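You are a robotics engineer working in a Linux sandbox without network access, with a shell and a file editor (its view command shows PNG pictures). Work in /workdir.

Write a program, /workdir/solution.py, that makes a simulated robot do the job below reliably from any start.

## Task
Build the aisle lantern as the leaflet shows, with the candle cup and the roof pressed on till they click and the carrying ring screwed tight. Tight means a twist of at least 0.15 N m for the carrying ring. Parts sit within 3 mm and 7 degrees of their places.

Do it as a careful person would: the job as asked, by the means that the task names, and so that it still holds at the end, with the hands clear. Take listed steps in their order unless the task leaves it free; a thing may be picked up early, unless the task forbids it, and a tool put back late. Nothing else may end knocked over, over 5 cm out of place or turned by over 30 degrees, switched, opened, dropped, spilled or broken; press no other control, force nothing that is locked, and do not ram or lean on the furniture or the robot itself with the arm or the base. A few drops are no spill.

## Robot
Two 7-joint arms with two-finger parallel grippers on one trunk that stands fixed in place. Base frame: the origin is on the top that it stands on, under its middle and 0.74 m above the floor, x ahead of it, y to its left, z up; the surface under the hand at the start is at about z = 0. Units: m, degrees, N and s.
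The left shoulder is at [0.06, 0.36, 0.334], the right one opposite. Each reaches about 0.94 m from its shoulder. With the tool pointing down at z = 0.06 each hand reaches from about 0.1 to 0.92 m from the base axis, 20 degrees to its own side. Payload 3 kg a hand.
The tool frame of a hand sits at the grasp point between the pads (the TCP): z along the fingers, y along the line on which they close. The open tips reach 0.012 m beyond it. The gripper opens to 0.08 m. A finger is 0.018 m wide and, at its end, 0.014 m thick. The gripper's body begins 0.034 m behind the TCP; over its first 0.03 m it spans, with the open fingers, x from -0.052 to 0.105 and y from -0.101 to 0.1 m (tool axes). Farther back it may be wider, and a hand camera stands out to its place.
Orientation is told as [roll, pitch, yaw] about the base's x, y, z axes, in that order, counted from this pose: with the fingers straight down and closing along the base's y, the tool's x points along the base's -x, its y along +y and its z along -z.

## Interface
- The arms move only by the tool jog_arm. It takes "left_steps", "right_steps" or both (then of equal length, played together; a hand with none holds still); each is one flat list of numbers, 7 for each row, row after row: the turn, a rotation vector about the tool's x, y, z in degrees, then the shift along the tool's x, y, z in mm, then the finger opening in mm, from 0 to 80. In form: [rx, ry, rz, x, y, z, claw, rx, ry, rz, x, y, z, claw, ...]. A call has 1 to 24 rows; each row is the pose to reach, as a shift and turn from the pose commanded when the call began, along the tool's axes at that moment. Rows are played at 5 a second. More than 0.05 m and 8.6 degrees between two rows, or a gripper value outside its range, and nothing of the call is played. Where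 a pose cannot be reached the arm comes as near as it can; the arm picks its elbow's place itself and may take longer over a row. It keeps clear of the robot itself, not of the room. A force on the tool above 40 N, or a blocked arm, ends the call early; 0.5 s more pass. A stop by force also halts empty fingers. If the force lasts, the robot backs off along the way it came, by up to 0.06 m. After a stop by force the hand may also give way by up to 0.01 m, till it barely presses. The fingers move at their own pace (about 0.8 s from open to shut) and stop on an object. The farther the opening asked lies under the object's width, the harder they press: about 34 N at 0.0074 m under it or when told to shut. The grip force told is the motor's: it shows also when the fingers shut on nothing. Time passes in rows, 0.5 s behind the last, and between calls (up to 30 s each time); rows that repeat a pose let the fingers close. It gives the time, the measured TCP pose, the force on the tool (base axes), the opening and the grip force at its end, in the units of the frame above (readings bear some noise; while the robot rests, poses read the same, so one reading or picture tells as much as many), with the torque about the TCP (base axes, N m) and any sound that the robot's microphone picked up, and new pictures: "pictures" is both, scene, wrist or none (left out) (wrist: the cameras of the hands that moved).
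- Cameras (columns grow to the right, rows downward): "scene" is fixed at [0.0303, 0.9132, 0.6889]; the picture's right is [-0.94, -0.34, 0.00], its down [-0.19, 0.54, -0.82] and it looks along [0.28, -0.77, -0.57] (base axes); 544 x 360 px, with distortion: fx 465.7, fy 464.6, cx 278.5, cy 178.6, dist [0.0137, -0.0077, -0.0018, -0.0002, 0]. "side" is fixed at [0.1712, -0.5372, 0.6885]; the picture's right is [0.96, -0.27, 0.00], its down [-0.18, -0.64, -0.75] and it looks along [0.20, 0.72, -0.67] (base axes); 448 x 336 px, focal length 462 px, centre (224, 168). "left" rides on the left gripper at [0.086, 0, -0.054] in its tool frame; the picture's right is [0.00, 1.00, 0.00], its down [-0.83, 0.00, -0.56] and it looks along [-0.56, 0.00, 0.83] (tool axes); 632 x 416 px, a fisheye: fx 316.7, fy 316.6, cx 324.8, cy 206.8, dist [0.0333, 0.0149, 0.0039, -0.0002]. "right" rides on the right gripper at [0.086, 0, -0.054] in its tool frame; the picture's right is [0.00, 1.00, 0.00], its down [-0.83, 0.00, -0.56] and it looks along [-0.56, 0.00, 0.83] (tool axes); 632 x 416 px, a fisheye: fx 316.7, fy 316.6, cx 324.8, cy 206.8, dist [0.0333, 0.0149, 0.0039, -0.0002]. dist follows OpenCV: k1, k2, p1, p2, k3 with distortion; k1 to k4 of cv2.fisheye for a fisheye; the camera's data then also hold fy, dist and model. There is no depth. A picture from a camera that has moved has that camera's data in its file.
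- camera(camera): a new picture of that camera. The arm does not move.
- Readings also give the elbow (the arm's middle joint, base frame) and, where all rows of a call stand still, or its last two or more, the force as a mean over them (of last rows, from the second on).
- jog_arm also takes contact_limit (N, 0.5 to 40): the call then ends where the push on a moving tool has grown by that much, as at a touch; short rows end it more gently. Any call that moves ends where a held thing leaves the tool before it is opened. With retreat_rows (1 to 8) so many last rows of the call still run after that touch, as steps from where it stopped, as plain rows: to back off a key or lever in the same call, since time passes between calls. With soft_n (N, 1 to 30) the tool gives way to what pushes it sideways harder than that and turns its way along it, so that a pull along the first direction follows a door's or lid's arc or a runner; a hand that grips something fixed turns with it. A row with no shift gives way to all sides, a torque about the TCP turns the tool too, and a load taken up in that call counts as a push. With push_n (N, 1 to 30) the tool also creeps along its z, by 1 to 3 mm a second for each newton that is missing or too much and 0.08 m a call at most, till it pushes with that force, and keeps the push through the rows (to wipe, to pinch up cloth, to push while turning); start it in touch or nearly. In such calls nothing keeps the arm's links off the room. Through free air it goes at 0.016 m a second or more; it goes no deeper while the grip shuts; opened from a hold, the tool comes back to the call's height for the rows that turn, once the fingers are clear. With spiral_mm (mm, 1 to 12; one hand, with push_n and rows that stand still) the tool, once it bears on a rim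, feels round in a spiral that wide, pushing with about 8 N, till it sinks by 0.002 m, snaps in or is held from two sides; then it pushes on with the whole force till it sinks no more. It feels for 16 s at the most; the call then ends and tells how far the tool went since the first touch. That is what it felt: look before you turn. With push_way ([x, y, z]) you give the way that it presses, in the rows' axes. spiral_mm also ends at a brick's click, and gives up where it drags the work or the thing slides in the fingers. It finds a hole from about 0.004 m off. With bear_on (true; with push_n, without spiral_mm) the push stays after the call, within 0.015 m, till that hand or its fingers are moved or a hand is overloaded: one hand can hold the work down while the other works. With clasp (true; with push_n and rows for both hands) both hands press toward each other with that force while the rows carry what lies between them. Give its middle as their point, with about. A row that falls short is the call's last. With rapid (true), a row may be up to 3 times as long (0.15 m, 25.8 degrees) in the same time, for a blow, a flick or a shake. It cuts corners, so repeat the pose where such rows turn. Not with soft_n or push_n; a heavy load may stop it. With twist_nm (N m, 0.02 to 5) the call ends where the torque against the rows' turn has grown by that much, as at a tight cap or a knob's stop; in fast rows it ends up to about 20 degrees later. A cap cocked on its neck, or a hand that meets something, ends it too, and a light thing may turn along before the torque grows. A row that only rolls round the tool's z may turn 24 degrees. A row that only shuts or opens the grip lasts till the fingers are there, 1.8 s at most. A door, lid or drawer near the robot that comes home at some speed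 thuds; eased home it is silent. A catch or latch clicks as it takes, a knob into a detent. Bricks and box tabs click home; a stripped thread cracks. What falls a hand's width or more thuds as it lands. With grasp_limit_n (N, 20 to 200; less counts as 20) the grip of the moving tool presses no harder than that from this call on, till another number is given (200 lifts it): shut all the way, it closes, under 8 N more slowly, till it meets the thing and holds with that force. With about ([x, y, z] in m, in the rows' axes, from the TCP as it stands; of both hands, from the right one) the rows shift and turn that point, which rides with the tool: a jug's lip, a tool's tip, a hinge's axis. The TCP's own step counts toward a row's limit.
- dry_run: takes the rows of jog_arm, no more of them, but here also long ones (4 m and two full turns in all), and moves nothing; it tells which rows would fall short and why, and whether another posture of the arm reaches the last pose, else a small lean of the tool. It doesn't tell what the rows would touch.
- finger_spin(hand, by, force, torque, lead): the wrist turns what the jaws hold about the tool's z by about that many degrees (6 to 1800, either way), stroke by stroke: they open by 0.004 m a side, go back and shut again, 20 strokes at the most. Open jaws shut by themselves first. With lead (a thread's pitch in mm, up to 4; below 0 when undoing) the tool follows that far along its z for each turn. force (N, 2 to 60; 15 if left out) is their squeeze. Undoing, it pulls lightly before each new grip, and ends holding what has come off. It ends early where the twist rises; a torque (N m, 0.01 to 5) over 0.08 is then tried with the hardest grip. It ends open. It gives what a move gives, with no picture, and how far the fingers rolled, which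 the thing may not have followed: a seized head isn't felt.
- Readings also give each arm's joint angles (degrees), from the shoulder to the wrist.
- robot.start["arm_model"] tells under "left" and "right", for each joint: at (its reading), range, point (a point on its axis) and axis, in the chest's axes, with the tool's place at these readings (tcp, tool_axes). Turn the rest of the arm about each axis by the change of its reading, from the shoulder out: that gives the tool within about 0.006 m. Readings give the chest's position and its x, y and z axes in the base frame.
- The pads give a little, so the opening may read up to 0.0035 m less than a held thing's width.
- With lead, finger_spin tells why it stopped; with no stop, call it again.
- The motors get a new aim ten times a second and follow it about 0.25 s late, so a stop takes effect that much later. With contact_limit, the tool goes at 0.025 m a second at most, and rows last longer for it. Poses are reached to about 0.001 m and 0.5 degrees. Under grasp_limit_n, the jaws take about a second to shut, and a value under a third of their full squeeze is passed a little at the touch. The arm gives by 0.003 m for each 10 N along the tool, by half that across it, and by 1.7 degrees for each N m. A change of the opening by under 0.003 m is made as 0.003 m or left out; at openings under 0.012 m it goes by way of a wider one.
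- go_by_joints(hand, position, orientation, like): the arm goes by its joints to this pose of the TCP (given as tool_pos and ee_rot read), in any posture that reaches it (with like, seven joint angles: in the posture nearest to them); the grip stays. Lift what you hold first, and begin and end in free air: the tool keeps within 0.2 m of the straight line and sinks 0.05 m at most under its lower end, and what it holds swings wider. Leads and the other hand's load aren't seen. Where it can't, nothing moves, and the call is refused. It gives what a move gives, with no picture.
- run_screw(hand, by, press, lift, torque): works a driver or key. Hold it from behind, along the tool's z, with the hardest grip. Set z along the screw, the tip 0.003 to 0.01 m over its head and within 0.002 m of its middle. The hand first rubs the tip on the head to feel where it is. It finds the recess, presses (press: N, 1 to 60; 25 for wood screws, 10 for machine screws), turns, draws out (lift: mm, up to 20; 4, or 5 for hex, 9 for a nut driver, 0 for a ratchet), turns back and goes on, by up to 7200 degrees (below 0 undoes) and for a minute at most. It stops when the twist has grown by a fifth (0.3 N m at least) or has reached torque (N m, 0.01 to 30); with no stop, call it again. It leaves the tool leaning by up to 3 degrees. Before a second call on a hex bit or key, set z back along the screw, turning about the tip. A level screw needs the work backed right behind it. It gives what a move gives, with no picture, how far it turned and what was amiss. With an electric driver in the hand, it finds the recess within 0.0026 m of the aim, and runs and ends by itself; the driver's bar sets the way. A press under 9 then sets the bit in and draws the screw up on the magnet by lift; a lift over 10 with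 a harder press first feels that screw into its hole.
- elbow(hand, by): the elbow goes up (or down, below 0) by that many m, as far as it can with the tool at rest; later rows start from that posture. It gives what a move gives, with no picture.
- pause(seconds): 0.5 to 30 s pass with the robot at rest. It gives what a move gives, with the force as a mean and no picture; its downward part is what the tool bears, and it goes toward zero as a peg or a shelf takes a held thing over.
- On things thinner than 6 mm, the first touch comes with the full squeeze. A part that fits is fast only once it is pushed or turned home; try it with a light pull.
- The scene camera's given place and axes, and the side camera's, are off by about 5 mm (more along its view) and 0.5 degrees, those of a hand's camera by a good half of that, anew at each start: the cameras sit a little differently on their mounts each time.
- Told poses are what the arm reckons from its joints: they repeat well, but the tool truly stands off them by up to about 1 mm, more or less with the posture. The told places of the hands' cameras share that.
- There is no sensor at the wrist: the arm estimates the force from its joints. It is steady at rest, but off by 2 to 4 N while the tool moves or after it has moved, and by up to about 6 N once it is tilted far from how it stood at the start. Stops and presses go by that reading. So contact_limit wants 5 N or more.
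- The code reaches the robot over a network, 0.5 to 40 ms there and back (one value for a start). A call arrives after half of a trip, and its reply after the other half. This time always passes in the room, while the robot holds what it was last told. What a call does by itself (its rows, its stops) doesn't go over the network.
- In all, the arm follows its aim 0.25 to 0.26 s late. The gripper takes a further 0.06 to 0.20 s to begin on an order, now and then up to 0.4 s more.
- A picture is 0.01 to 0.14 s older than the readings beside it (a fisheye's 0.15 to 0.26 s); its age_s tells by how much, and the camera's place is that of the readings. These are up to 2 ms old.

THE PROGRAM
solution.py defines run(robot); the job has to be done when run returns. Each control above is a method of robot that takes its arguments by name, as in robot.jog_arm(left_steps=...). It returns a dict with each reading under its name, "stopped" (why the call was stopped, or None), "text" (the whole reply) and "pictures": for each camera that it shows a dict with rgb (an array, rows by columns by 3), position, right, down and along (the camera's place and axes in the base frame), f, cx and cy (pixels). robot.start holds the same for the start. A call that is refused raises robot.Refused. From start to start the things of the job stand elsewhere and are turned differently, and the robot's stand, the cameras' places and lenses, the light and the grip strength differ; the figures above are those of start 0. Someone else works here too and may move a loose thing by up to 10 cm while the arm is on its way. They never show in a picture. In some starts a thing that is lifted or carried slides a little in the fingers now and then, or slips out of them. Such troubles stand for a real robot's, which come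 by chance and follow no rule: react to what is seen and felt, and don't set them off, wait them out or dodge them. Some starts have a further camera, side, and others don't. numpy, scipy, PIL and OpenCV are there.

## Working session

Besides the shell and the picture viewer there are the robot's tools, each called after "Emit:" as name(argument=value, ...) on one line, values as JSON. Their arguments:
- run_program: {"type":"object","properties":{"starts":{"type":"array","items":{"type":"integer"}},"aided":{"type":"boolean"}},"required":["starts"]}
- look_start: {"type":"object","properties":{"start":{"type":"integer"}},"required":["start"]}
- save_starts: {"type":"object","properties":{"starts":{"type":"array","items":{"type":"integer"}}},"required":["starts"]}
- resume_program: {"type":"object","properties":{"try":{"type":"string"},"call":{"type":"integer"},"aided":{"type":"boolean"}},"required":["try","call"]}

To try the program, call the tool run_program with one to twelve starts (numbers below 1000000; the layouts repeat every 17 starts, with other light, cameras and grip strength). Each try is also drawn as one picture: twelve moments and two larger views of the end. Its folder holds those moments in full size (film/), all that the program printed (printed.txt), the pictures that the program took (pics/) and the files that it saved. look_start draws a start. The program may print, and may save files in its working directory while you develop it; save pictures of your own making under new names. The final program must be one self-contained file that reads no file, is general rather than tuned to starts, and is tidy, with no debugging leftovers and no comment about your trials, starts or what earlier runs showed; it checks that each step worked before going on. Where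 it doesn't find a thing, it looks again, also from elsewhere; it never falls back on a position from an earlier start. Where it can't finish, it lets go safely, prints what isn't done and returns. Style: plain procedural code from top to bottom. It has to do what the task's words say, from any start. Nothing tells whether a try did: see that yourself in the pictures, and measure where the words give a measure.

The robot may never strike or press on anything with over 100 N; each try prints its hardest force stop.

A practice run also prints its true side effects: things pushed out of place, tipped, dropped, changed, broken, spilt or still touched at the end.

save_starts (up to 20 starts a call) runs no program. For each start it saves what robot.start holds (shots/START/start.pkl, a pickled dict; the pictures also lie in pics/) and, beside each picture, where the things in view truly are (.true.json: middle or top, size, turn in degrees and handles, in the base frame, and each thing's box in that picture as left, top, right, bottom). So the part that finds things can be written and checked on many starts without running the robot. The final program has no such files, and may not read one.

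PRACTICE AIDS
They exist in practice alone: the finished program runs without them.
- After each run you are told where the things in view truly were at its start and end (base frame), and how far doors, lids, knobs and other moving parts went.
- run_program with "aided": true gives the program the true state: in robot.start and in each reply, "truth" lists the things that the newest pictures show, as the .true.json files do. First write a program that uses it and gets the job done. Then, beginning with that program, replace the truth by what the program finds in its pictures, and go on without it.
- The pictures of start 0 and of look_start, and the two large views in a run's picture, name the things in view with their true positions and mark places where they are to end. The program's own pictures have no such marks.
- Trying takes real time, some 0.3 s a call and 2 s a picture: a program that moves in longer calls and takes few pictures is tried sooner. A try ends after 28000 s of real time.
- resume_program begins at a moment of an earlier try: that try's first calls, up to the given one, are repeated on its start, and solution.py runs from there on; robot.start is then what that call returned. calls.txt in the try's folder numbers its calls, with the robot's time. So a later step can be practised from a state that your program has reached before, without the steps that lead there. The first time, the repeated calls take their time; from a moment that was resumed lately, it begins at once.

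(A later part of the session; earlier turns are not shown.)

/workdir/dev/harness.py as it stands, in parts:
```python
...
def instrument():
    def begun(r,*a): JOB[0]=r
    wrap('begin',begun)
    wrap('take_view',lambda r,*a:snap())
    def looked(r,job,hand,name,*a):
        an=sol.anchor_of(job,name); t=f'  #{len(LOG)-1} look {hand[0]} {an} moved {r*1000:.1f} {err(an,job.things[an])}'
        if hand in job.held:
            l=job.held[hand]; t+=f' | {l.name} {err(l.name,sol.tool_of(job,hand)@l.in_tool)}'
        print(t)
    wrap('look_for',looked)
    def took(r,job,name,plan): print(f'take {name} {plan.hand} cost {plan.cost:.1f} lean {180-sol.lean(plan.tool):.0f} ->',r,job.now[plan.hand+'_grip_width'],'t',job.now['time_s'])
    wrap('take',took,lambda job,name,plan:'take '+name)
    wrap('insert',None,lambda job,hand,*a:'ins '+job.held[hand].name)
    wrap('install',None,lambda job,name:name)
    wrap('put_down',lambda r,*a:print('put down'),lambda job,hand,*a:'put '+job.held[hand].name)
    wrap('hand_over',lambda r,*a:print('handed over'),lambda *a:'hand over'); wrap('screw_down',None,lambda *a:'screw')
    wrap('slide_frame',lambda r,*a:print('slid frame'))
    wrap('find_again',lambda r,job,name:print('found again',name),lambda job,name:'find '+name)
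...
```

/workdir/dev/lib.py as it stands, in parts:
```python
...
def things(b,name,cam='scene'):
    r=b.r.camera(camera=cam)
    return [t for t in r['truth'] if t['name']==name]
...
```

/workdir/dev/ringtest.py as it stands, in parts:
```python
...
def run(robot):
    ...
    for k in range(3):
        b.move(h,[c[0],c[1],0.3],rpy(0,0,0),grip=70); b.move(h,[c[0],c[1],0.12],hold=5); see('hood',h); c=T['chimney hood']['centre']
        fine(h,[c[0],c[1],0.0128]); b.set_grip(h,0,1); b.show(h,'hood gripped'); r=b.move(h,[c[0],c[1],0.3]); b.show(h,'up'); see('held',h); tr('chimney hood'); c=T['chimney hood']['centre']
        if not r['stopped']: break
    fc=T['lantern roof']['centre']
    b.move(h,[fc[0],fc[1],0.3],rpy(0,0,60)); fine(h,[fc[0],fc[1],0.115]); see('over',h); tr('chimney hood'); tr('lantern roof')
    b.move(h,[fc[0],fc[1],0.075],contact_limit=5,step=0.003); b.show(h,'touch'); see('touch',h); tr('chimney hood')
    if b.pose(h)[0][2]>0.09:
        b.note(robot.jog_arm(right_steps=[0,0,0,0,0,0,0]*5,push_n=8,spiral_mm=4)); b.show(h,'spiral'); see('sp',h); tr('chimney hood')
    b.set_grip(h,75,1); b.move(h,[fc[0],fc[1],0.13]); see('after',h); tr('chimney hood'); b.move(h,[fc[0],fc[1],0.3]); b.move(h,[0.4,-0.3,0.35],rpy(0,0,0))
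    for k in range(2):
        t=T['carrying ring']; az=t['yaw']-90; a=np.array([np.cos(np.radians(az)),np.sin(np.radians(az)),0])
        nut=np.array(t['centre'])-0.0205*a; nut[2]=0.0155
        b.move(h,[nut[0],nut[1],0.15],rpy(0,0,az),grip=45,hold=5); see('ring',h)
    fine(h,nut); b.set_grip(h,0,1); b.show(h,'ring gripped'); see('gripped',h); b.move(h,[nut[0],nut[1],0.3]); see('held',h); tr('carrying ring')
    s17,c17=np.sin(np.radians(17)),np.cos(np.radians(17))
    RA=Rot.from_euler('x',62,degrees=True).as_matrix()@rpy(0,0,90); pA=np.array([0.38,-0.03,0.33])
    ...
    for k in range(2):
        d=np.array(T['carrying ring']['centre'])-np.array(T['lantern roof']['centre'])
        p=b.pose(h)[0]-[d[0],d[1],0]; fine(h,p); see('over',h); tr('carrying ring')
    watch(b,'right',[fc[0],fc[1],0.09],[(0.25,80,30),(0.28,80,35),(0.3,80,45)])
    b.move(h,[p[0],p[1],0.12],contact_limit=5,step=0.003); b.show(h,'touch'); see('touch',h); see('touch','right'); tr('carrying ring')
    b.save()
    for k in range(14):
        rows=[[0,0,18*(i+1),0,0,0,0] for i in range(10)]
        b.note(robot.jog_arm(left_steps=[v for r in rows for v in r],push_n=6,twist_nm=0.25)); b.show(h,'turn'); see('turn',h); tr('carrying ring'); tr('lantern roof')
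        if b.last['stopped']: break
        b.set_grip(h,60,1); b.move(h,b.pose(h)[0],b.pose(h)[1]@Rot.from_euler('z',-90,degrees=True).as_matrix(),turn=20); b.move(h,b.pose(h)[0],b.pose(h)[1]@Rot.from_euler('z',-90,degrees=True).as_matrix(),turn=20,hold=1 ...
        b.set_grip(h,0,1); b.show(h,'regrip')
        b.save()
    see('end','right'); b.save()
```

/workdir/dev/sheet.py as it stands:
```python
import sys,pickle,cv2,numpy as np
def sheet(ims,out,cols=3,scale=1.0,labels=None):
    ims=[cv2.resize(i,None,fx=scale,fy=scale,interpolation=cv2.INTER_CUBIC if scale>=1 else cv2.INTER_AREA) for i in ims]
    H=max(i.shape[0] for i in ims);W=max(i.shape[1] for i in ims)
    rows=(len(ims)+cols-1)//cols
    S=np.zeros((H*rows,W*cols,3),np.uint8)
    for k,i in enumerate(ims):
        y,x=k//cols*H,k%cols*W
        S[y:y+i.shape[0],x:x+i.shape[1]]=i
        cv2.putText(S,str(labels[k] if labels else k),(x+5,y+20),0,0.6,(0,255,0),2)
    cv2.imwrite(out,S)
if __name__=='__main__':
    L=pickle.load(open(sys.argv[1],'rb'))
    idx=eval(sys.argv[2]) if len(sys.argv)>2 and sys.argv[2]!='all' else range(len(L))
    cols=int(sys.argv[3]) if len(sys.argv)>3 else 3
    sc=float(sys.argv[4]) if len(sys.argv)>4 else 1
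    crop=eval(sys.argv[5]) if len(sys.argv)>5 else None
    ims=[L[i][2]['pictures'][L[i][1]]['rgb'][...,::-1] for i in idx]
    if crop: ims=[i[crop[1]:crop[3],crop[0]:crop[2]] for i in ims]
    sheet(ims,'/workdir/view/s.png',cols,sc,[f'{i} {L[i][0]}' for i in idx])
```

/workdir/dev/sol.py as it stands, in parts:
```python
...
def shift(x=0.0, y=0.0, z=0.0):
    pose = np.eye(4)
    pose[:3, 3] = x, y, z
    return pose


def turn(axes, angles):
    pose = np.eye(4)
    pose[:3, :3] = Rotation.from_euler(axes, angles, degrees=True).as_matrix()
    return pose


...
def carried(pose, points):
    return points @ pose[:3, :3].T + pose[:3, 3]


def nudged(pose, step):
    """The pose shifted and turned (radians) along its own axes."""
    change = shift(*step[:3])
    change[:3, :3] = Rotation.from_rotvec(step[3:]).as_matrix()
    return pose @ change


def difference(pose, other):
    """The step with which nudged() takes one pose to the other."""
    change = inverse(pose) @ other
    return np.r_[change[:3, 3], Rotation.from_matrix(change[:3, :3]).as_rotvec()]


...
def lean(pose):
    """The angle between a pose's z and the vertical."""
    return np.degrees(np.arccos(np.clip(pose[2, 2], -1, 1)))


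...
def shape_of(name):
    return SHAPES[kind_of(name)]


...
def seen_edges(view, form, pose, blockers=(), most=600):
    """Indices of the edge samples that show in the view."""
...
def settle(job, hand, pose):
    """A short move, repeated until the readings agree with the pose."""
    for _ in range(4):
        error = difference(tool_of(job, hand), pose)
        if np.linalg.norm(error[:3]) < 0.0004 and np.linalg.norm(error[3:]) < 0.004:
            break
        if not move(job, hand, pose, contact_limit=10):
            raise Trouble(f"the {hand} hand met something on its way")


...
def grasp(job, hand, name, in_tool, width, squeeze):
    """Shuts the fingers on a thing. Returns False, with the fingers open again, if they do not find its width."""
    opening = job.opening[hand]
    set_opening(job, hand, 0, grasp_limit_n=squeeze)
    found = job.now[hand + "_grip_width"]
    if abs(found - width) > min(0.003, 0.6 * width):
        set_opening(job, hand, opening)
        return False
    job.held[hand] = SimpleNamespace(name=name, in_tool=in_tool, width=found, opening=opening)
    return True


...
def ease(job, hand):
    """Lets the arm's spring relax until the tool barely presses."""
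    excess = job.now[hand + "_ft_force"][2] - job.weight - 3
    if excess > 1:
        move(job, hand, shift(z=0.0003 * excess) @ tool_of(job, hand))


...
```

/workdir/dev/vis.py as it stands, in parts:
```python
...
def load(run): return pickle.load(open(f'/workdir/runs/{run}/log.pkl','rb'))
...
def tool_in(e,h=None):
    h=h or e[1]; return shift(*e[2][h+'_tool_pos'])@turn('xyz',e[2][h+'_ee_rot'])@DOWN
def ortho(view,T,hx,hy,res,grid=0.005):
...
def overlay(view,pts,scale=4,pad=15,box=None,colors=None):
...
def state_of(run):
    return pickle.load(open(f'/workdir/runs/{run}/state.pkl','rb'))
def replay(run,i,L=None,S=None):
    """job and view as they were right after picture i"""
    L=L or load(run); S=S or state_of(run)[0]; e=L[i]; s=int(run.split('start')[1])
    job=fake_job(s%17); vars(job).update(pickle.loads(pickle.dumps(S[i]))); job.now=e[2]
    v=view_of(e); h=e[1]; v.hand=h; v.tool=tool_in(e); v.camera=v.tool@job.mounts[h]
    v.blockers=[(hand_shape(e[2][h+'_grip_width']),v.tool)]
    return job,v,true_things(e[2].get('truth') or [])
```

```bash
cd /workdir/runs; cat 022_start8/trace.txt | cut -c1-150; for s in 7 1 13; do tail -n 3 022_start$s/trace.txt; done
```

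```text
  #8 look r cup moved 1.3 err(0.2,-0.0,-0.0;0)
  #9 look r cup moved 0.4 err(0.1,-0.4,-0.0;0)
take cup right cost 1.1 lean 0 -> True 0.0446 t 82.5
  #11 look r frame moved 2.3 err(0.7,0.0,-0.5;-0) | cup err(0.1,-0.3,0.1;0)
  #12 look r frame moved 2.1 err(0.7,-0.2,-0.5;-2) | cup err(0.2,0.0,0.5;0)
  [60 t104 ins cup] ['heard: snap']
cup down 0.0 [-0.2, 2.0, -2.4] 0.1 True
  #13 look r frame moved 1.4 err(0.5,-0.7,-0.5;-1) | cup err(0.2,-0.5,0.1;0)
cup seated [ 0.0003 -0.0002  0.0001] [ 0.   0.1 -0.4]
  #14 look r candle moved 1.3 err(0.6,-0.2,-0.0;0)
  #15 look r candle moved 0.5 err(0.2,0.0,-0.0;0)
take candle right cost 0.7 lean 0 -> True 0.0353 t 131.8
  #17 look r frame moved 1.3 err(0.5,-0.5,-0.5;-0) | candle err(0.9,-1.0,0.6;0)
  #18 look r frame moved 0.7 err(0.3,-0.0,-0.5;-1) | candle err(0.5,0.5,0.3;0)
candle down 0.0006 [-0.5, -0.1, 2.2] 0.9 False
  #19 look r frame moved 0.3 err(0.4,0.1,-0.5;-1) | candle err(0.1,0.4,-0.2;0)
candle seated [-0.0004  0.0002  0.0008] [ 0.3  0.4 -0. ]
  #20 look r block moved 1.7 err(0.7,-0.3,0.0;-1)
  #21 look r block moved 0.6 err(0.8,-0.8,0.0;-1)
take pane 1 right cost 0.9 lean 0 -> True 0.0028 t 176.0
  #23 look r frame moved 0.9 err(0.5,-0.6,-0.5;-0) | pane 1 err(-0.2,0.7,-0.2;-1)
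  #24 look r frame moved 0.2 err(0.6,-0.4,-0.5;-0) | pane 1 err(-0.3,0.5,-0.3;-0)
pane 1 down 0.0001 [-0.5, -0.3, 2.4] 0.1 False
  #25 look r frame moved 0.5 err(0.2,-0.7,-0.5;-0) | pane 1 err(0.3,-0.2,-0.2;-0)
pane 1 seated [ 0.0005 -0.0006  0.0003] [-0.3  0.1 -0. ]
  #26 look r block moved 0.5 err(0.6,-0.5,-0.0;-1)
  #27 look r block moved 0.4 err(0.2,-0.6,-0.0;-1)
take pane 2 right cost 0.9 lean 0 -> True 0.0028 t 219.9
  #29 look r frame moved 1.4 err(0.7,0.6,-0.5;-0) | pane 2 err(0.6,0.6,0.2;-1)
  #30 look r frame moved 0.2 err(0.5,0.5,-0.5;-0) | pane 2 err(0.4,0.1,0.0;-0)
pane 2 down 0.0002 [-0.5, 0.5, 1.4] -1.5 False
  #31 look r frame moved 0.3 err(0.4,0.3,-0.5;-0) | pane 2 err(0.2,0.5,0.1;-1)
pane 2 seated [ 0.0005 -0.0002  0.0006] [ 0.2  0.1 -0.1]
  #32 look r block moved 0.5 err(-0.0,-0.7,-0.0;-1)
  #33 look r block moved 0.2 err(-0.1,-0.8,-0.0;-1)
take pane 3 right cost 0.9 lean 0 -> True 0.0028 t 264.1
  #35 look r frame moved 0.7 err(0.5,-0.3,-0.5;-1) | pane 3 err(0.3,-0.4,-0.8;-0)
  #36 look r frame moved 0.3 err(0.2,-0.4,-0.5;-1) | pane 3 err(1.0,0.5,-0.5;-1)
pane 3 down -0.0004 [-0.8, 0.0, 1.7] 0.2 False
  #37 look r frame moved 0.3 err(0.2,-0.2,-0.5;-1) | pane 3 err(0.7,0.1,-0.4;-1)
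pane 3 seated [ 0.0003 -0.0002  0.0001] [-0.   0.1 -0.1]
  [posture off] right [  38.   -2.    0.  132.    0.   50. -139.] [ 10.  -0. -11.  -0.  -0.   0.   0.]
  #38 look r block moved 0.3 err(-0.3,-0.9,-0.0;-1)
  #39 look r block moved 0.2 err(-0.5,-1.0,-0.0;-1)
take pane 4 right cost 0.2 lean 0 -> True 0.0028 t 310.9
  #41 look r frame moved 0.6 err(0.4,0.1,-0.5;-1) | pane 4 err(0.3,-0.1,-0.2;-1)
  #42 look r frame moved 0.3 err(0.3,0.2,-0.5;-1) | pane 4 err(-0.6,0.4,0.1;-1)
pane 4 down 0.0003 [1.1, -0.2, 1.6] 0.2 False
  #43 look r frame moved 0.7 err(0.6,-0.2,-0.5;-1) | pane 4 err(0.1,0.1,-0.2;-0)
pane 4 seated [0.0002 0.0002 0.0003] [-0.1 -0.   0. ]
  #44 look r roof moved 1.8 err(0.7,0.1,0.0;-0)
  #45 look r roof moved 0.2 err(0.5,0.0,-0.0;-0)
take roof right cost 0.0 lean 0 -> True 0.0357 t 355.9
  #47 look r frame moved 0.5 err(0.2,-0.4,-0.5;-1) | roof err(0.2,-0.5,0.1;-0)
  #48 look r frame moved 0.3 err(0.3,-0.5,-0.5;-0) | roof err(0.5,-0.1,0.3;-1)
roof down 0.0011 [-0.8, -0.8, 0.7] -0.8 False
  [263 t374 roof] ['heard: snap']
pressed 28 True 0.1345 [-1.6, -2.5, 7.5]
  #49 look r frame moved 0.3 err(0.1,-0.3,-0.5;-0) | roof err(0.1,-0.3,-0.5;-1)
roof seated [ 0.     -0.     -0.0005] [-0.  -0.3 -0.1]
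  #50 look l hood moved 2.9 err(-0.3,0.1,0.0;0)
  #51 look l hood moved 0.2 err(-0.5,0.0,0.0;0)
take hood left cost 0.4 lean 0 -> True 0.0527 t 405.1
  #53 look l roof moved 0.9 err(0.4,0.2,0.0;-0) | hood err(0.3,0.6,-0.5;0)
  #54 look l roof moved 13.6 err(-12.9,2.9,0.0;-0) | hood err(0.7,0.1,-0.9;0)
  #56 look l roof moved 3.3 err(-16.0,3.7,0.0;-0) | hood err(0.1,0.0,0.0;0)
  #57 look l roof moved 3.6 err(-19.5,4.5,0.0;-0) | hood err(0.7,0.1,-0.8;0)
  #58 look l roof moved 2.0 err(-21.4,4.7,0.0;-0) | hood err(0.8,0.4,-0.6;0)
hood down 0.0107 [-0.5, 0.1, 0.0] 1.9 False
  #60 look l roof moved 6.3 err(-15.5,3.3,0.0;-0) | hood err(2.3,-0.8,-6.7;0)
  #61 look l roof moved 5.5 err(-10.2,2.2,0.0;-0) | hood err(1.8,-0.6,-5.9;0)
  #62 look l roof moved 8.2 err(-2.4,0.4,0.0;-0) | hood err(0.8,0.0,-4.2;0)
  #63 look l roof moved 2.6 err(0.0,-0.1,0.0;-0) | hood err(1.0,-0.2,-0.7;0)
  [posture off] left [ 40.   2.   7. 122.  21.  92.  29.] [ 10.  -0. -10.  -0.   0.  -0.  -0.]
  #65 look l roof moved 0.7 err(-0.1,-0.7,0.0;-0) | hood err(0.7,0.2,-0.8;0)
  #66 look l roof moved 0.9 err(0.3,-0.2,0.0;-0) | hood err(0.6,0.4,-0.7;0)
hood down 0.0001 [-0.4, 2.2, -0.2] -1.6 False
  #67 look l roof moved 0.4 err(0.1,0.1,0.0;-0) | hood err(-0.1,0.5,-1.3;0)
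hood seated [-0.0003  0.0003 -0.0003] [-0.  -0.6  0.1]
  #68 look r ring moved 4.3 err(0.5,0.3,-1.0;0)
  #69 look r ring moved 0.4 err(0.2,0.4,-1.0;0)
take ring right cost 3.0 lean 20 -> False 0.0437 t 514.7
  #70 look r ring moved 1.0 err(-1.1,1.9,0.8;0)
  #71 look r ring moved 0.7 err(-1.5,1.3,0.8;0)
take ring right cost 2.8 lean 20 -> False 0.0437 t 534.2
  #72 look r ring moved 1.4 err(-2.4,2.1,0.8;0)
  #73 look r ring moved 5.3 err(-2.0,1.3,0.8;0)
  #74 look r ring moved 0.3 err(-2.2,1.1,0.8;0)
take ring right cost 2.8 lean 20 -> False 0.044 t 560.7
  #75 look r ring moved 6.5 err(-1.3,2.0,0.8;0)
  #76 look r ring moved 4.6 err(-1.9,0.9,0.8;0)
  #77 look r ring moved 0.6 err(-1.6,0.9,0.8;0)
take ring right cost 2.8 lean 20 -> False 0.0443 t 585.4
  #78 look r ring moved 52.5 err(-0.3,2.6,0.8;0)
take ring right cost 2.7 lean 20 -> False 0.0443 t 589.5
  #79 look r ring moved 5.2 err(0.7,2.3,0.8;0)
  #80 look r ring moved 2.8 err(2.1,0.7,0.8;0)
  #81 look r ring moved 0.7 err(1.9,0.2,0.8;0)
take ring right cost 0.5 lean 0 -> True 0.0254 t 611.3
Traceback (most recent call last):
  File "/workdir/dev/harness.py", line 70, in main
    try: (fn or sol.run)(spy)
         ~~~~~~~~~~~~~~~^^^^^
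  File "/workdir/dev/sol.py", line 1553, in run
    fit_ring(job)
    ~~~~~~~~^^^^^
  File "/workdir/dev/sol.py", line 1513, in fit_ring
    hand_over(job, hand)
    ~~~~~~~~~^^^^^^^^^^^
  File "/workdir/dev/harness.py", line 39, in g
    try: r=f(*a,**k)
           ~^^^^^^^^
  File "/workdir/dev/sol.py", line 1473, in hand_over
    raise Trouble("the other hand missed the ring")
sol.Trouble: the other hand missed the ring
END calls 471 pics 84 sim 631.2 real 1105 cpu 57
    raise Trouble(f"cannot get hold of the {name}")
sol.Trouble: cannot get hold of the candle
END calls 242 pics 62 sim 389.4 real 498 cpu 26
    raise Trouble(f"cannot get hold of the {name}")
sol.Trouble: cannot get hold of the ring
END calls 467 pics 92 sim 664.3 real 1109 cpu 53
    raise Trouble(f"the {name} does not go in")
sol.Trouble: the pane 4 does not go in
END calls 414 pics 72 sim 570.3 real 1025 cpu 41
```

```bash
cd /workdir/runs; f(){ grep -v "^  File\|^    \|^Trace" $1/trace.txt | cut -c1-130; }; f 022_start7 | sed -n '8,24p'; echo; f 022_start1 | grep -v "moved [01]\.. .*err(-\?[01]\..,-\?[01]\..,-\?0\..;-\?[01])$" | cut -c1-110; echo; f 022_start13 | grep -v "moved [01]\.. .*err(-\?[01]\..,-\?[01]\..,-\?0\..;-\?[01])$" | cut -c1-110 | head -40;  f 022_start13 | tail -n 12
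```

```text
  [64 t103 cup] ['heard: snap']
pressed 20 True 0.0183 [-1.5, -3.1, 9.6]
  #13 look r frame moved 0.2 err(-0.4,-0.8,-0.5;1) | cup err(-0.1,-0.9,0.3;0)
cup seated [ 0.0003 -0.0001  0.0003] [-0.1  0.1 -0.1]
  #14 look l candle moved 0.2 err(0.1,-0.1,-0.0;0)
found again candle
  #19 look l candle moved inf err(-0.4,-0.4,-0.0;0)
take candle left cost 0.9 lean 0 -> False 0.054 t 151.6
  #20 look l candle moved 0.4 err(-0.0,-0.5,-0.0;0)
found again candle
  #25 look l candle moved inf err(-0.3,-0.4,-0.0;0)
take candle left cost 0.8 lean 0 -> False 0.054 t 185.6
  #26 look l candle moved 0.0 err(-0.3,-0.4,-0.0;0)
found again candle
  #31 look l candle moved inf err(-0.3,0.1,-0.0;0)
take candle left cost 0.8 lean 0 -> False 0.054 t 219.5
  #32 look l candle moved 0.7 err(-0.1,-0.5,-0.0;0)

take cup right cost 0.6 lean 0 -> True 0.0438 t 79.4
cup down 0.0016 [-0.6, 0.2, 0.2] -0.3 False
pressed 14 False 0.0195 [-0.7, -1.4, 4.4]
  [63 t104 cup] ['heard: snap']
pressed 20 True 0.0183 [-1.6, -1.6, 6.9]
cup seated [ 0.0005 -0.      0.0003] [ 0.1  0.3 -0.8]
  #15 look r candle moved 93.9 err(3.2,-0.4,0.0;0)
take candle right cost 0.7 lean 0 -> False 0.0536 t 127.0
  #16 look r candle moved 2.7 err(1.0,1.1,0.0;0)
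take candle right cost 1.0 lean 0 -> True 0.0354 t 147.9
  #20 look r frame moved 0.4 err(0.5,0.4,-0.5;-0) | candle err(0.8,1.6,1.3;0)
candle down 0.0012 [-1.1, 0.1, 1.0] -1.6 False
  #21 look r frame moved 0.3 err(0.3,0.6,-0.5;-0) | candle err(0.7,0.7,1.8;0)
candle seated [-0.001  -0.0003  0.0018] [ 0.2  0.6 -0.1]
take pane 1 left cost 1.0 lean 0 -> True 0.0027 t 197.9
pane 1 down 0.0005 [-1.9, 0.4, 2.3] -0.3 False
pane 1 seated [ 0.0009 -0.0005  0.0008] [0.2 0.1 0.2]
take pane 2 left cost 0.9 lean 0 -> True 0.0027 t 240.3
pane 2 down 0.0004 [-1.6, 1.9, 1.4] -0.1 False
pane 2 seated [ 0.0009 -0.0004  0.0005] [-0.2 -0.1 -0.1]
take pane 3 left cost 0.9 lean 0 -> True 0.0027 t 284.1
pane 3 down 0.0006 [-0.4, 0.6, 2.2] 1.0 False
pane 3 seated [0.0001 0.0005 0.0009] [0.2 0.  0.5]
take pane 4 left cost 0.6 lean 0 -> True 0.0027 t 326.6
pane 4 down -0.0004 [-2.1, 1.0, 1.6] 1.7 False
pane 4 seated [0.0003 0.0003 0.0001] [0.2 0.3 0.3]
  #46 look r roof moved 2.7 err(1.1,0.6,0.0;-0)
take roof right cost 0.5 lean 0 -> True 0.0359 t 380.0
roof down 0.002 [-2.2, 1.1, 1.9] -2.0 False
  [281 t403 roof] ['heard: snap']
pressed 28 True 0.1356 [-4.7, -1.8, 9.0]
roof seated [0.0002 0.0002 0.0007] [-0.1 -0.2 -0.2]
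take hood left cost 0.6 lean 0 -> True 0.053 t 432.1
  #56 look l roof moved 13.2 err(-1.2,13.2,0.0;-0) | hood err(-0.6,-1.1,-0.1;0)
  #58 look l roof moved 3.0 err(-1.3,16.2,0.0;-0) | hood err(-0.3,-0.7,-0.2;0)
  #59 look l roof moved 3.7 err(-1.6,19.9,0.0;-0) | hood err(0.5,-1.1,0.4;0)
hood down 0.0008 [-0.9, 2.4, 5.2] 1.7 False
  #61 look l roof moved 2.0 err(-2.1,23.4,-0.0;-0) | hood err(0.3,-6.2,-6.4;0)
hood seated [ 0.0067  0.0008 -0.0054] [-0.1 -7.8  0.2]
  [334 t467 hood] ['heard: thud']
  #62 look r ring moved 2.6 err(0.7,1.1,-1.0;0)
  #63 look r ring moved 2.0 err(0.4,2.6,-1.0;0)
take ring right cost 1.7 lean 0 -> False 0.0445 t 498.7
  #64 look r ring moved 54.2 err(3.7,1.1,0.8;0)
take ring right cost 1.6 lean 0 -> False 0.0445 t 502.0
  #65 look r ring moved 3.0 err(2.5,0.1,0.8;0)
  #66 look r ring moved 0.9 err(2.9,0.6,0.8;0)
take ring right cost 1.4 lean 0 -> False 0.0445 t 525.5
  #67 look r ring moved 24.2 err(-6.0,41.9,2.9;0)
take ring right cost 1.3 lean 0 -> False 0.0445 t 528.8
  #68 look r ring moved 7.8 err(-7.2,40.9,2.9;0)
found again ring
  #73 look r ring moved inf err(-4.9,42.7,2.9;0)
take ring right cost 1.4 lean 0 -> False 0.0445 t 559.8
  #74 look r ring moved 2.2 err(-6.8,42.4,2.9;0)
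found again ring
  #79 look r ring moved inf err(-2.8,41.8,2.9;0)
take ring right cost 1.5 lean 0 -> False 0.0445 t 594.7
  #80 look r ring moved 4.7 err(-6.1,42.3,2.9;0)
found again ring
  #85 look r ring moved inf err(-6.2,43.1,2.9;0)
take ring right cost 1.5 lean 0 -> False 0.0445 t 629.6
  #86 look r ring moved 3.2 err(-7.5,41.8,2.9;0)
found again ring
  #91 look r ring moved inf err(-5.4,42.5,2.9;0)
take ring right cost 1.5 lean 0 -> False 0.0445 t 664.3
sol.Trouble: cannot get hold of the ring
END calls 467 pics 92 sim 664.3 real 1109 cpu 53

  #8 look r frame moved 2.8 err(0.2,-0.1,-0.5;-0)
take frame right cost 0.1 lean 0 -> True 0.0139 t 77.5
  #10 look r frame moved 0.9 err(0.2,0.4,-1.4;0)
slid frame
  #11 look r frame moved 1.3 err(-0.5,-0.3,-1.4;0)
  #12 look r frame moved 0.6 err(-0.2,-0.5,-1.4;-0)
take frame right cost 0.1 lean 0 -> True 0.0139 t 101.7
  #13 look r frame moved 1.5 err(0.1,-0.7,-1.8;-1)
slid frame
  #14 look r frame moved 0.2 err(0.2,-0.7,-1.8;-1)
  #15 look r frame moved 0.6 err(0.4,-0.9,-1.8;-1)
take frame right cost 0.1 lean 0 -> True 0.0139 t 121.6
  #16 look r frame moved 1.4 err(-0.6,-1.1,-1.9;-1)
slid frame
  #17 look r frame moved 0.2 err(-0.7,-0.9,-1.9;-1)
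  #18 look r frame moved 0.8 err(-0.1,-0.9,-1.9;-1)
take frame right cost 0.1 lean 0 -> True 0.0139 t 145.5
  #19 look r frame moved 1.6 err(-0.5,-1.1,-2.9;-1)
slid frame
  #20 look r cup moved 2.0 err(0.5,-0.5,0.0;0)
take cup right cost 0.6 lean 0 -> True 0.0442 t 175.7
  #24 look r frame moved 1.4 err(-0.3,-0.5,-2.9;0) | cup err(-0.1,-0.3,1.2;0)
cup down 0.0022 [-0.5, -2.6, 3.3] -0.6 False
pressed 14 False 0.02 [0.8, -1.9, 5.4]
  [134 t206 cup] ['heard: snap']
pressed 20 True 0.0186 [-0.9, -3.8, 6.4]
cup seated [0.0003 0.0001 0.0032] [ 0.  -0.1 -0.3]
  [posture off] left [ -62.    0.   39.  103.  -17.  103. -159.] [ 10.   0. -10.  -0.   0.  -0.   0.]
  [159 t246 take candle] ["stopped in row 1 (left hand): the arm was blocked (arm near the robot's body); the 
take candle left cost 2.7 lean 0 -> False 0.0541 t 247.9
take candle left cost 2.3 lean 0 -> True 0.0353 t 266.2
candle down 0.0002 [-2.1, -2.2, -1.1] -1.1 False
candle seated [-0.0003 -0.0004  0.003 ] [-0.5 -1.   0.4]
take pane 1 right cost 1.0 lean 0 -> True 0.0026 t 323.8
pane 1 down 0.0005 [-1.4, 0.2, 0.8] -0.7 False
pane 1 seated [-0.0004 -0.0003  0.0027] [0.2 0.  0.2]
take pane 2 right cost 0.9 lean 0 -> True 0.0026 t 367.7
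pane 2 down -0.0004 [-1.3, -1.7, 2.9] -1.2 False
pane 2 seated [0.0002 0.     0.003 ] [0.1 0.2 0.1]
take pane 3 right cost 1.3 lean 0 -> True 0.0026 t 416.0
pane 4 down 0.1203 [-1.4, -1.2, 1.0] -1.1 False
  #64 look r frame moved 0.9 err(0.2,0.0,-2.9;-0) | pane 4 err(4.4,7.2,-0.4;0)
  #65 look r frame moved 0.6 err(0.1,-0.2,-2.9;-1) | pane 4 err(5.0,8.4,-0.4;-0)
pane 4 down 0.12 [-2.0, 0.4, 0.3] -0.9 False
  #67 look r frame moved 0.2 err(-0.0,-0.3,-2.9;-1) | pane 4 err(6.1,8.6,0.5;-1)
  #68 look r frame moved 0.6 err(0.1,0.2,-2.9;-1) | pane 4 err(5.0,8.9,0.3;-1)
pane 4 down 0.1196 [-0.7, -1.5, 1.4] 1.1 False
  #70 look r frame moved 1.0 err(-0.0,-0.7,-2.9;-1) | pane 4 err(6.2,9.3,0.3;-1)
  #71 look r frame moved 0.2 err(0.0,-0.7,-2.9;-1) | pane 4 err(5.9,9.3,-0.1;-1)
pane 4 down 0.1196 [1.1, -1.2, 1.1] -0.3 False
sol.Trouble: the pane 4 does not go in
END calls 414 pics 72 sim 570.3 real 1025 cpu 41
```

```bash
cd /workdir/dev; python3 - <<'E'
from vis import *
ims=[];lab=[]
def ov(run,i,name,L,S,true=False):
    job,v,T=replay(run,i,L,S)
    P=job.things[name] if i+1 not in S else S[i+1]['things'][name]
    f=shape_of(name); pts=carried(P,f.edges[seen_edges(v,f,P,v.blockers),:3])
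    return overlay(v,pts,0.8,box=(0,0,632,416))
for run,items in (('022_start8',((53,'roof'),(54,'roof'),(58,'roof'),(69,'ring'))),('022_start7',((15,'candle'),)),('022_start1',((63,'ring'),))):
    L=load(run); S,C=state_of(run)
    for i,n in items: ims.append(ov(run,i,n,L,S)); lab.append(i)
sheet(ims,'../view/s.png',3,1,lab)
for run,tag in (('022_start8','take ring'),('022_start1','take ring'),('022_start8','hand over')):
    S,C=state_of(run)
    for t,n,k,r in C:
        if t==tag and 'grasp_limit_n' in k:
            h='left' if 'left_steps' in k else 'right'; print(run,t,r[h+'_grip_width'],r[h+'_tool_pos'],r[h+'_ft_force'])
S,C=state_of('022_start13')
for t,n,k,r in C:
    if k.get('contact_limit')==15: print(r['time_s'],r['right_tool_pos'],r['right_ft_force'],r['right_ft_torque'],r['stopped'][:60] if r['stopped'] else None,np.round(k['right_steps'][-7:],1))
E
```

```text
022_start8 take ring 0.031 [0.2386, 0.1726, 0.0149] [-1.1, 0.4, 7.0]
022_start8 take ring 0.0053 [0.2427, 0.1715, 0.0146] [-1.7, -1.8, 5.9]
022_start8 take ring 0.0254 [0.2799, 0.1661, 0.0161] [-0.2, 0.1, 2.1]
022_start1 take ring 0.0055 [0.4951, -0.0669, 0.0141] [-1.0, -0.4, 2.3]
022_start1 take ring 0.0055 [0.5199, -0.0701, 0.014] [-2.1, 0.5, 1.5]
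78.9 [0.2116, 0.0395, 0.1238] [2.1, -1.3, -0.5] [0.3, 0.08, -0.18] stopped in row 2 (right hand): the force on the tool changed [  0.    0.    1.1 -37.5 -18.4  -0.4   0. ]
102.6 [0.2128, 0.0388, 0.1233] [3.2, -2.1, 1.5] [0.14, 0.55, 0.08] stopped in row 1 (right hand): the force on the tool changed [ 0.  -0.1  0.  28.1 11.8  0.1  0. ]
122.6 [0.2129, 0.0374, 0.1232] [0.2, -4.1, 1.5] [0.25, -0.15, 0.05] stopped in row 1 (right hand): the force on the tool changed [ 0.   0.   0.4 22.6 14.  -0.1  0. ]
147.0 [0.2256, 0.0428, 0.1225] [2.2, -2.2, 0.6] [0.37, 0.04, 0.36] stopped in row 1 (right hand): the force on the tool changed [ 0.   0.   0.3 23.2 14.  -0.6  0. ]
```

View /workdir/view/s.png

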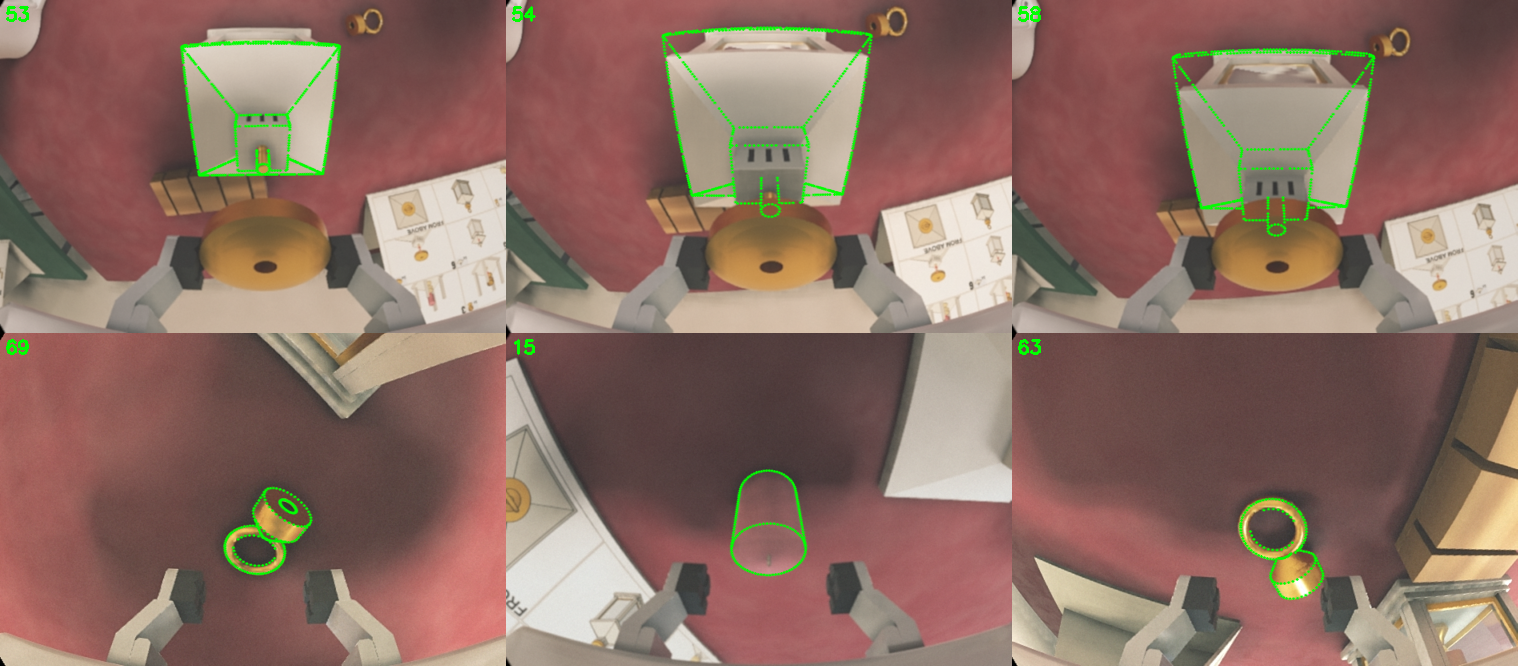

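```bash
cd /workdir/dev; grep -n "pane 4" ../runs/022_start13/trace.txt | head -12 | cut -c1-130; python3 - <<'E'
from vis import *
ims=[];lab=[]
run='022_start13'; L=load(run); S,C=state_of(run)
idx=[i for i,e in enumerate(L) if e[0]=='ins pane 4'][:6]
for i in [idx[0]-1]+idx[:5]:
    job,v,T=replay(run,i,L,S)
    h=L[i][1]
    if h in job.held:
        P=v.tool@job.held[h].in_tool; pts=carried(P,np.array([(s*0.0485,0,z) for s in (1,-1) for z in (0,0.123)]))
    else: pts=np.zeros((1,3))
    print(i,h,[(t['centre'],t['tilt']) for t in L[i][2]['truth'] if 'pane' in t['name'] and t['centre'][2]>0.1],v.tool[:3,3],180-lean(v.tool))
    ims.append(overlay(v,pts,1.3,box=(220,0,420,416))); lab.append(i)
sheet(ims,'../view/s.png',6,1,lab)
E
```

```text
71:take pane 4 right cost 0.9 lean 15 -> True 0.0026 t 459.6
72:  #55 look r frame moved 0.8 err(0.3,-0.3,-2.9;-1) | pane 4 err(-0.2,-0.9,-0.6;0)
73:  #56 look r frame moved 0.6 err(0.0,-0.2,-2.9;-0) | pane 4 err(-0.0,0.4,0.1;0)
74:pane 4 down 0.1228 [-1.6, -0.5, -0.5] -0.3 False
75:pane 4 spiral 0.1194 [2.0, 0.2, 4.5] False
76:  #58 look r frame moved 0.6 err(-0.2,-0.6,-2.9;-1) | pane 4 err(3.2,5.8,0.5;-1)
77:  #59 look r frame moved 0.8 err(0.3,0.0,-2.9;-1) | pane 4 err(3.8,5.4,-0.2;-1)
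78:pane 4 down 0.1202 [-1.4, -1.1, -0.2] -0.8 False
79:  #61 look r frame moved 0.6 err(0.3,-0.2,-2.9;-1) | pane 4 err(5.2,7.5,-0.3;-1)
80:  #62 look r frame moved 0.8 err(-0.1,-0.6,-2.9;-1) | pane 4 err(4.2,7.3,-0.2;-1)
81:pane 4 down 0.1203 [-1.4, -1.2, 1.0] -1.1 False
82:  #64 look r frame moved 0.9 err(0.2,0.0,-2.9;-0) | pane 4 err(4.4,7.2,-0.4;0)
53 right [] [ 0.3437 -0.0199  0.1569] 15.19999999999996
54 right [([0.344, -0.02, 0.21], 0)] [ 0.3444 -0.0197  0.262 ] 14.60535935372235
55 right [([0.164, 0.142, 0.222], 1)] [0.164  0.142  0.2738] 15.200321190546845
56 right [([0.164, 0.142, 0.208], 1)] [0.1642 0.1424 0.2605] 15.101293640116552
57 right [([0.159, 0.138, 0.221], 7)] [0.1625 0.1428 0.2726] 15.801233524385964
58 right [([0.16, 0.136, 0.221], 6)] [0.163  0.1402 0.2731] 14.90524661952017
```

View /workdir/view/s.png

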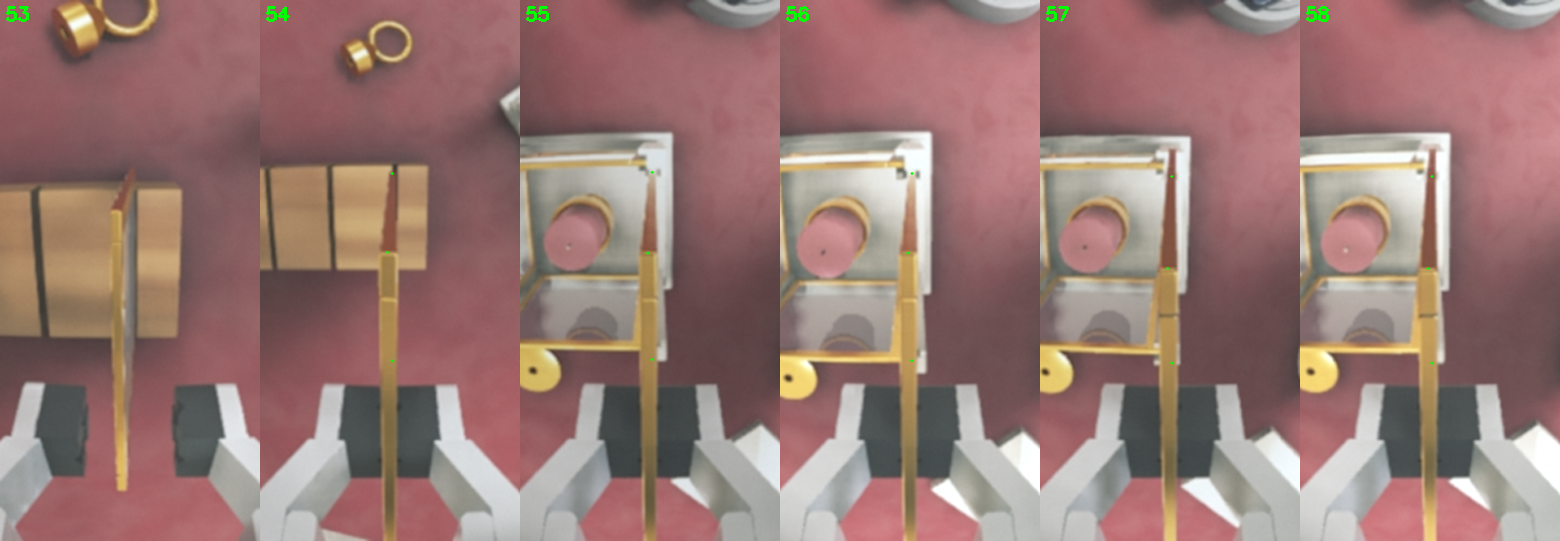

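```bash
cd /workdir/dev; python3 - <<'E'
from vis import *
for run in ('022_start13','022_start1'):
    S,C=state_of(run); prev=None; n=0
    for t,nm,k,r in C:
        if nm=='jog_arm' and t.startswith('ins pane') and prev and n<22:
            h='left' if 'left_steps' in k else 'right'
            T=lambda r: shift(*r[h+'_tool_pos'])@turn('xyz',r[h+'_ee_rot'])@DOWN
            row=np.array(k[h+'_steps'][-7:]); aim=nudged(T(prev),np.r_[row[3:6]/1000,np.radians(row[:3])])
            e=difference(aim,T(r)); f=difference(aim@shift(z=.114),T(r)@shift(z=.114))
            print(t,len(k[h+'_steps'])//7,k.get('contact_limit'),'cmd',np.round(row[:6],1),'err',np.round(e[:3]*1000,1),np.round(np.degrees(e[3:]),2),'foot',np.round(f[:2]*1000,1),'S' if r['stopped'] else '', round(r['time_s']-prev['time_s'],1)); n+=1
        if 'left_tool_pos' in r: prev=r
    print()
E
```

```text
ins pane 1 2 None cmd [-0.2 -0.2 -0.4 -0.8 -0.1 -0. ] err [ 0.1 -0.3  0.4] [-0.25  0.11 -0.1 ] foot [0.3 0.2]  1.3
ins pane 1 2 10 cmd [ 0.2 -0.1  0.1 -0.3  0.2 13. ] err [ 0.2 -0.1 -0.7] [-0.05 -0.39 -0.1 ] foot [-0.6 -0. ]  1.3
ins pane 1 2 10 cmd [0.1 0.4 0.2 0.3 0.1 0.7] err [-0.4 -0.1  0.4] [ 0.24  0.21 -0.16] foot [ 0.  -0.6]  1.2
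ins pane 1 2 10 cmd [-0.2 -0.2  0.2  0.4  0.1 -0.4] err [ 0.6  0.6 -0.5] [-0.26  0.1   0.34] foot [0.9 1.2]  1.0
ins pane 1 2 10 cmd [ 0.3 -0.1 -0.3 -0.7 -0.6  0.5] err [-0.5  0.1  0.5] [ 0.44 -0.29 -0.16] foot [-1.1 -0.7]  0.9
ins pane 1 2 10 cmd [-0.4  0.3  0.2  0.5 -0.1 -0.5] err [-0.4  0.  -0.2] [-0.26  0.11 -0.16] foot [-0.2  0.5]  0.9
ins pane 1 5 7 cmd [  0.3  -0.1   0.2  -1.2  -0.9 132.2] err [ 0.  -0.  -3.9] [-0.16  0.11 -0.06] foot [0.3 0.3] S 6.1
ins pane 2 2 None cmd [-0.2  0.2 -0.2  0.5  0.5 -0.2] err [ 0.7 -0.1 -0.4] [-0.28 -0.31 -0.34] foot [0.1 0.5]  1.3
ins pane 2 2 10 cmd [ 0.3  0.3  0.3 -0.7 -0.1 13.8] err [-0.5 -0.  -0.1] [0.12 0.29 0.26] foot [ 0.1 -0.2]  1.3
ins pane 2 2 10 cmd [-0.1 -0.3 -0.1  0.8  0.2 -0.2] err [ 0.2 -0.1 -0.4] [0.12 0.29 0.11] foot [ 0.8 -0.3]  1.4
ins pane 2 2 10 cmd [-0.1 -0.3 -0.1 -0.2  0.1  0.4] err [ 0.3 -0.2  0. ] [-0.27 -0.31 -0.4 ] foot [-0.4  0.3]  0.9
ins pane 2 2 10 cmd [ 0.3  0.3  0.4 -0.3  0.2 -0. ] err [0.2 0.2 0.1] [ 0.22 -0.21  0.1 ] foot [-0.3 -0.3]  1.0
ins pane 2 2 10 cmd [-0.2  0.2 -0.1 -0.2 -0.2 -0.1] err [-0.9 -0.1  0.6] [0.12 0.29 0.11] foot [-0.4 -0.3]  0.9
ins pane 2 5 7 cmd [ -0.1  -0.3  -0.1  -0.4  -0.8 131.4] err [ 0.2 -0.4 -3.4] [-0.08 -0.01 -0.09] foot [ 0.2 -0.2] S 6.0
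ins pane 3 2 None cmd [ 0.2 -0.2 -0.4  1.1 -0.5  0.3] err [ 0.1 -0.3 -0.1] [-0.01 -0.34 -0.07] foot [-0.6 -0.3]  1.3
ins pane 3 2 10 cmd [ 0.   0.3  0.1 -0.   0.3 13.5] err [-0.2 -0.1  0.1] [-0.21  0.16 -0.06] foot [0.1 0.3]  1.3
ins pane 3 2 10 cmd [ 0.2  0.   0.2 -0.5  0.3 -0.3] err [0.3 0.8 0. ] [0.31 0.07 0.29] foot [0.5 0.2]  1.3
ins pane 3 2 10 cmd [-0.3 -0.1 -0.3 -0.4 -0.8  0. ] err [-0.2 -0.4  0.4] [-0.19 -0.03 -0.21] foot [-0.2 -0. ]  0.9
ins pane 3 2 10 cmd [ 0.2  0.   0.2  0.2  0.4 -0.4] err [0.4 0.1 0.1] [0.11 0.07 0.09] foot [ 0.5 -0.1]  1.0
ins pane 3 2 10 cmd [-0.1 -0.1 -0.1 -0.4 -0.1 -0.1] err [ 0.2 -0.2 -0.8] [0.11 0.07 0.19] foot [ 0.4 -0.4]  0.9
ins pane 3 5 7 cmd [ -0.1  -0.1  -0.2  -1.2  -0.  132.8] err [-0.8 -0.  -2.5] [ 0.11 -0.13  0.19] foot [-1.1 -0.2] S 6.1
ins pane 4 2 None cmd [-0.1 -0.1 -0.2 -0.6 -0.2 -0.3] err [-0.6 -0.1 -0.4] [-0.06  0.14 -0.31] foot [-0.3  0. ]  2.0

ins pane 1 2 None cmd [-0.4  0.2 -0.2  0.5 -0.7 -0.3] err [ 0.5  0.3 -0.3] [-0.11 -0.01  0.24] foot [0.4 0.6]  1.3
ins pane 1 2 10 cmd [ 0.1  0.  -0.2 -0.5 -0.4 11.3] err [ 0.2 -0.9  0. ] [-0.11 -0.01 -0.26] foot [ 0.1 -0.7]  1.1
ins pane 1 2 10 cmd [0.1 0.2 0.3 0.3 1.  0.2] err [0.  0.4 0.3] [ 0.01  0.09 -0.04] foot [0.2 0.4]  1.3
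ins pane 1 2 10 cmd [-0.  -0.1  0.  -0.  -0.4 -0.3] err [-0.1  0.2 -0.3] [ 0.01  0.09 -0.04] foot [0.1 0.2]  1.0
ins pane 1 5 7 cmd [ -0.   -0.1   0.   -0.9  -0.7 132.3] err [-0.6 -1.1 -1.5] [ 0.01 -0.01 -0.04] foot [-0.6 -1.2] S 6.1
ins pane 2 2 None cmd [ 0.2  0.2  0.1 -0.3 -0.2 -0.1] err [0.3 0.2 0.2] [-0.22 -0.19 -0.08] foot [-0.1  0.7]  1.4
ins pane 2 2 10 cmd [ 0.2  0.2  0.1 -0.3 -0.3 10.8] err [ 0.2 -0.6 -0.7] [ 0.38  0.31 -0.08] foot [ 0.8 -1.3]  1.1
ins pane 2 2 10 cmd [-0.4 -0.3  0.2  0.3  0.3  0.4] err [-0.3 -0.4 -0.2] [-0.32 -0.09  0.33] foot [-0.5  0.3]  1.3
ins pane 2 2 10 cmd [ 0.3  0.1 -0.3  0.3  0.4  0.2] err [-0.2  1.3  0. ] [ 0.18 -0.19 -0.27] foot [-0.6  1. ]  0.9
ins pane 2 2 10 cmd [-0.2  0.2  0.3  0.2 -1.3 -0. ] err [ 0.6 -0.3  0.4] [-0.12  0.41 -0.27] foot [ 1.4 -0. ]  0.9
ins pane 2 2 10 cmd [ 0.1 -0.4  0.3 -0.6  0.3 -0.5] err [-0.2  0.1 -0.2] [ 0.18 -0.19  0.23] foot [-0.6 -0.2]  0.9
ins pane 2 5 7 cmd [ -0.2   0.2  -0.2   0.5   0.3 132.2] err [-0.2  0.1 -1.4] [ 0.18 -0.19  0.23] foot [-0.6 -0.2] S 6.1
ins pane 3 2 None cmd [-0.   0.1  0.3  0.2  0.3 -0.1] err [-0.2 -0.3 -0. ] [ 0.04 -0.06 -0.25] foot [-0.3 -0.3]  1.3
ins pane 3 2 10 cmd [-0.   0.1  0.2  0.2  0.3 11. ] err [ 0.7  0.2 -0.5] [ 0.03 -0.06  0.25] foot [0.5 0.1]  1.2
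ins pane 3 2 10 cmd [-0.1  0.1 -0.7 -0.8 -0.3  0.4] err [-0.2  0.5 -0. ] [ 0.06 -0.06  0.19] foot [-0.4  0.3]  1.3
ins pane 3 2 10 cmd [-0.1  0.1 -0.2  0.2 -0.5  0. ] err [-0.4 -0.4  0.3] [ 0.07 -0.06 -0.41] foot [-0.5 -0.6]  0.9
ins pane 3 2 10 cmd [-0.1  0.1  0.4  0.4  0.5 -0.3] err [ 0.1 -0.   0.2] [0.16 0.44 0.19] foot [ 1.  -0.3]  0.9
ins pane 3 2 10 cmd [-0.2 -0.4 -0.2 -0.1  0.  -0.2] err [ 0.2 -0.1  0.3] [-0.34 -0.26  0.08] foot [-0.3  0.6]  0.9
ins pane 3 5 7 cmd [  0.3   0.3  -0.1  -0.2  -0.8 131.7] err [-0.   0.3 -1.6] [-0.23  0.04 -0.41] foot [0.1 0.8]  6.0
ins pane 4 2 None cmd [-0.  -0.1 -0.  -0.2  0.7 -0.4] err [-0.7  0.7 -0.5] [0.03 0.14 0.05] foot [-0.4  0.6]  1.3
ins pane 4 2 10 cmd [-0.  -0.1 -0.   0.6 -0.7 11.5] err [ 0.4 -0.7  0.5] [-0.17 -0.36  0.04] foot [-0.3 -0.4]  1.2
ins pane 4 2 10 cmd [ 0.1  0.4 -0.1 -0.5  1.  -0.4] err [-0.2  0.2  0.2] [0.06 0.14 0.07] foot [0.1 0.1]  1.3
```

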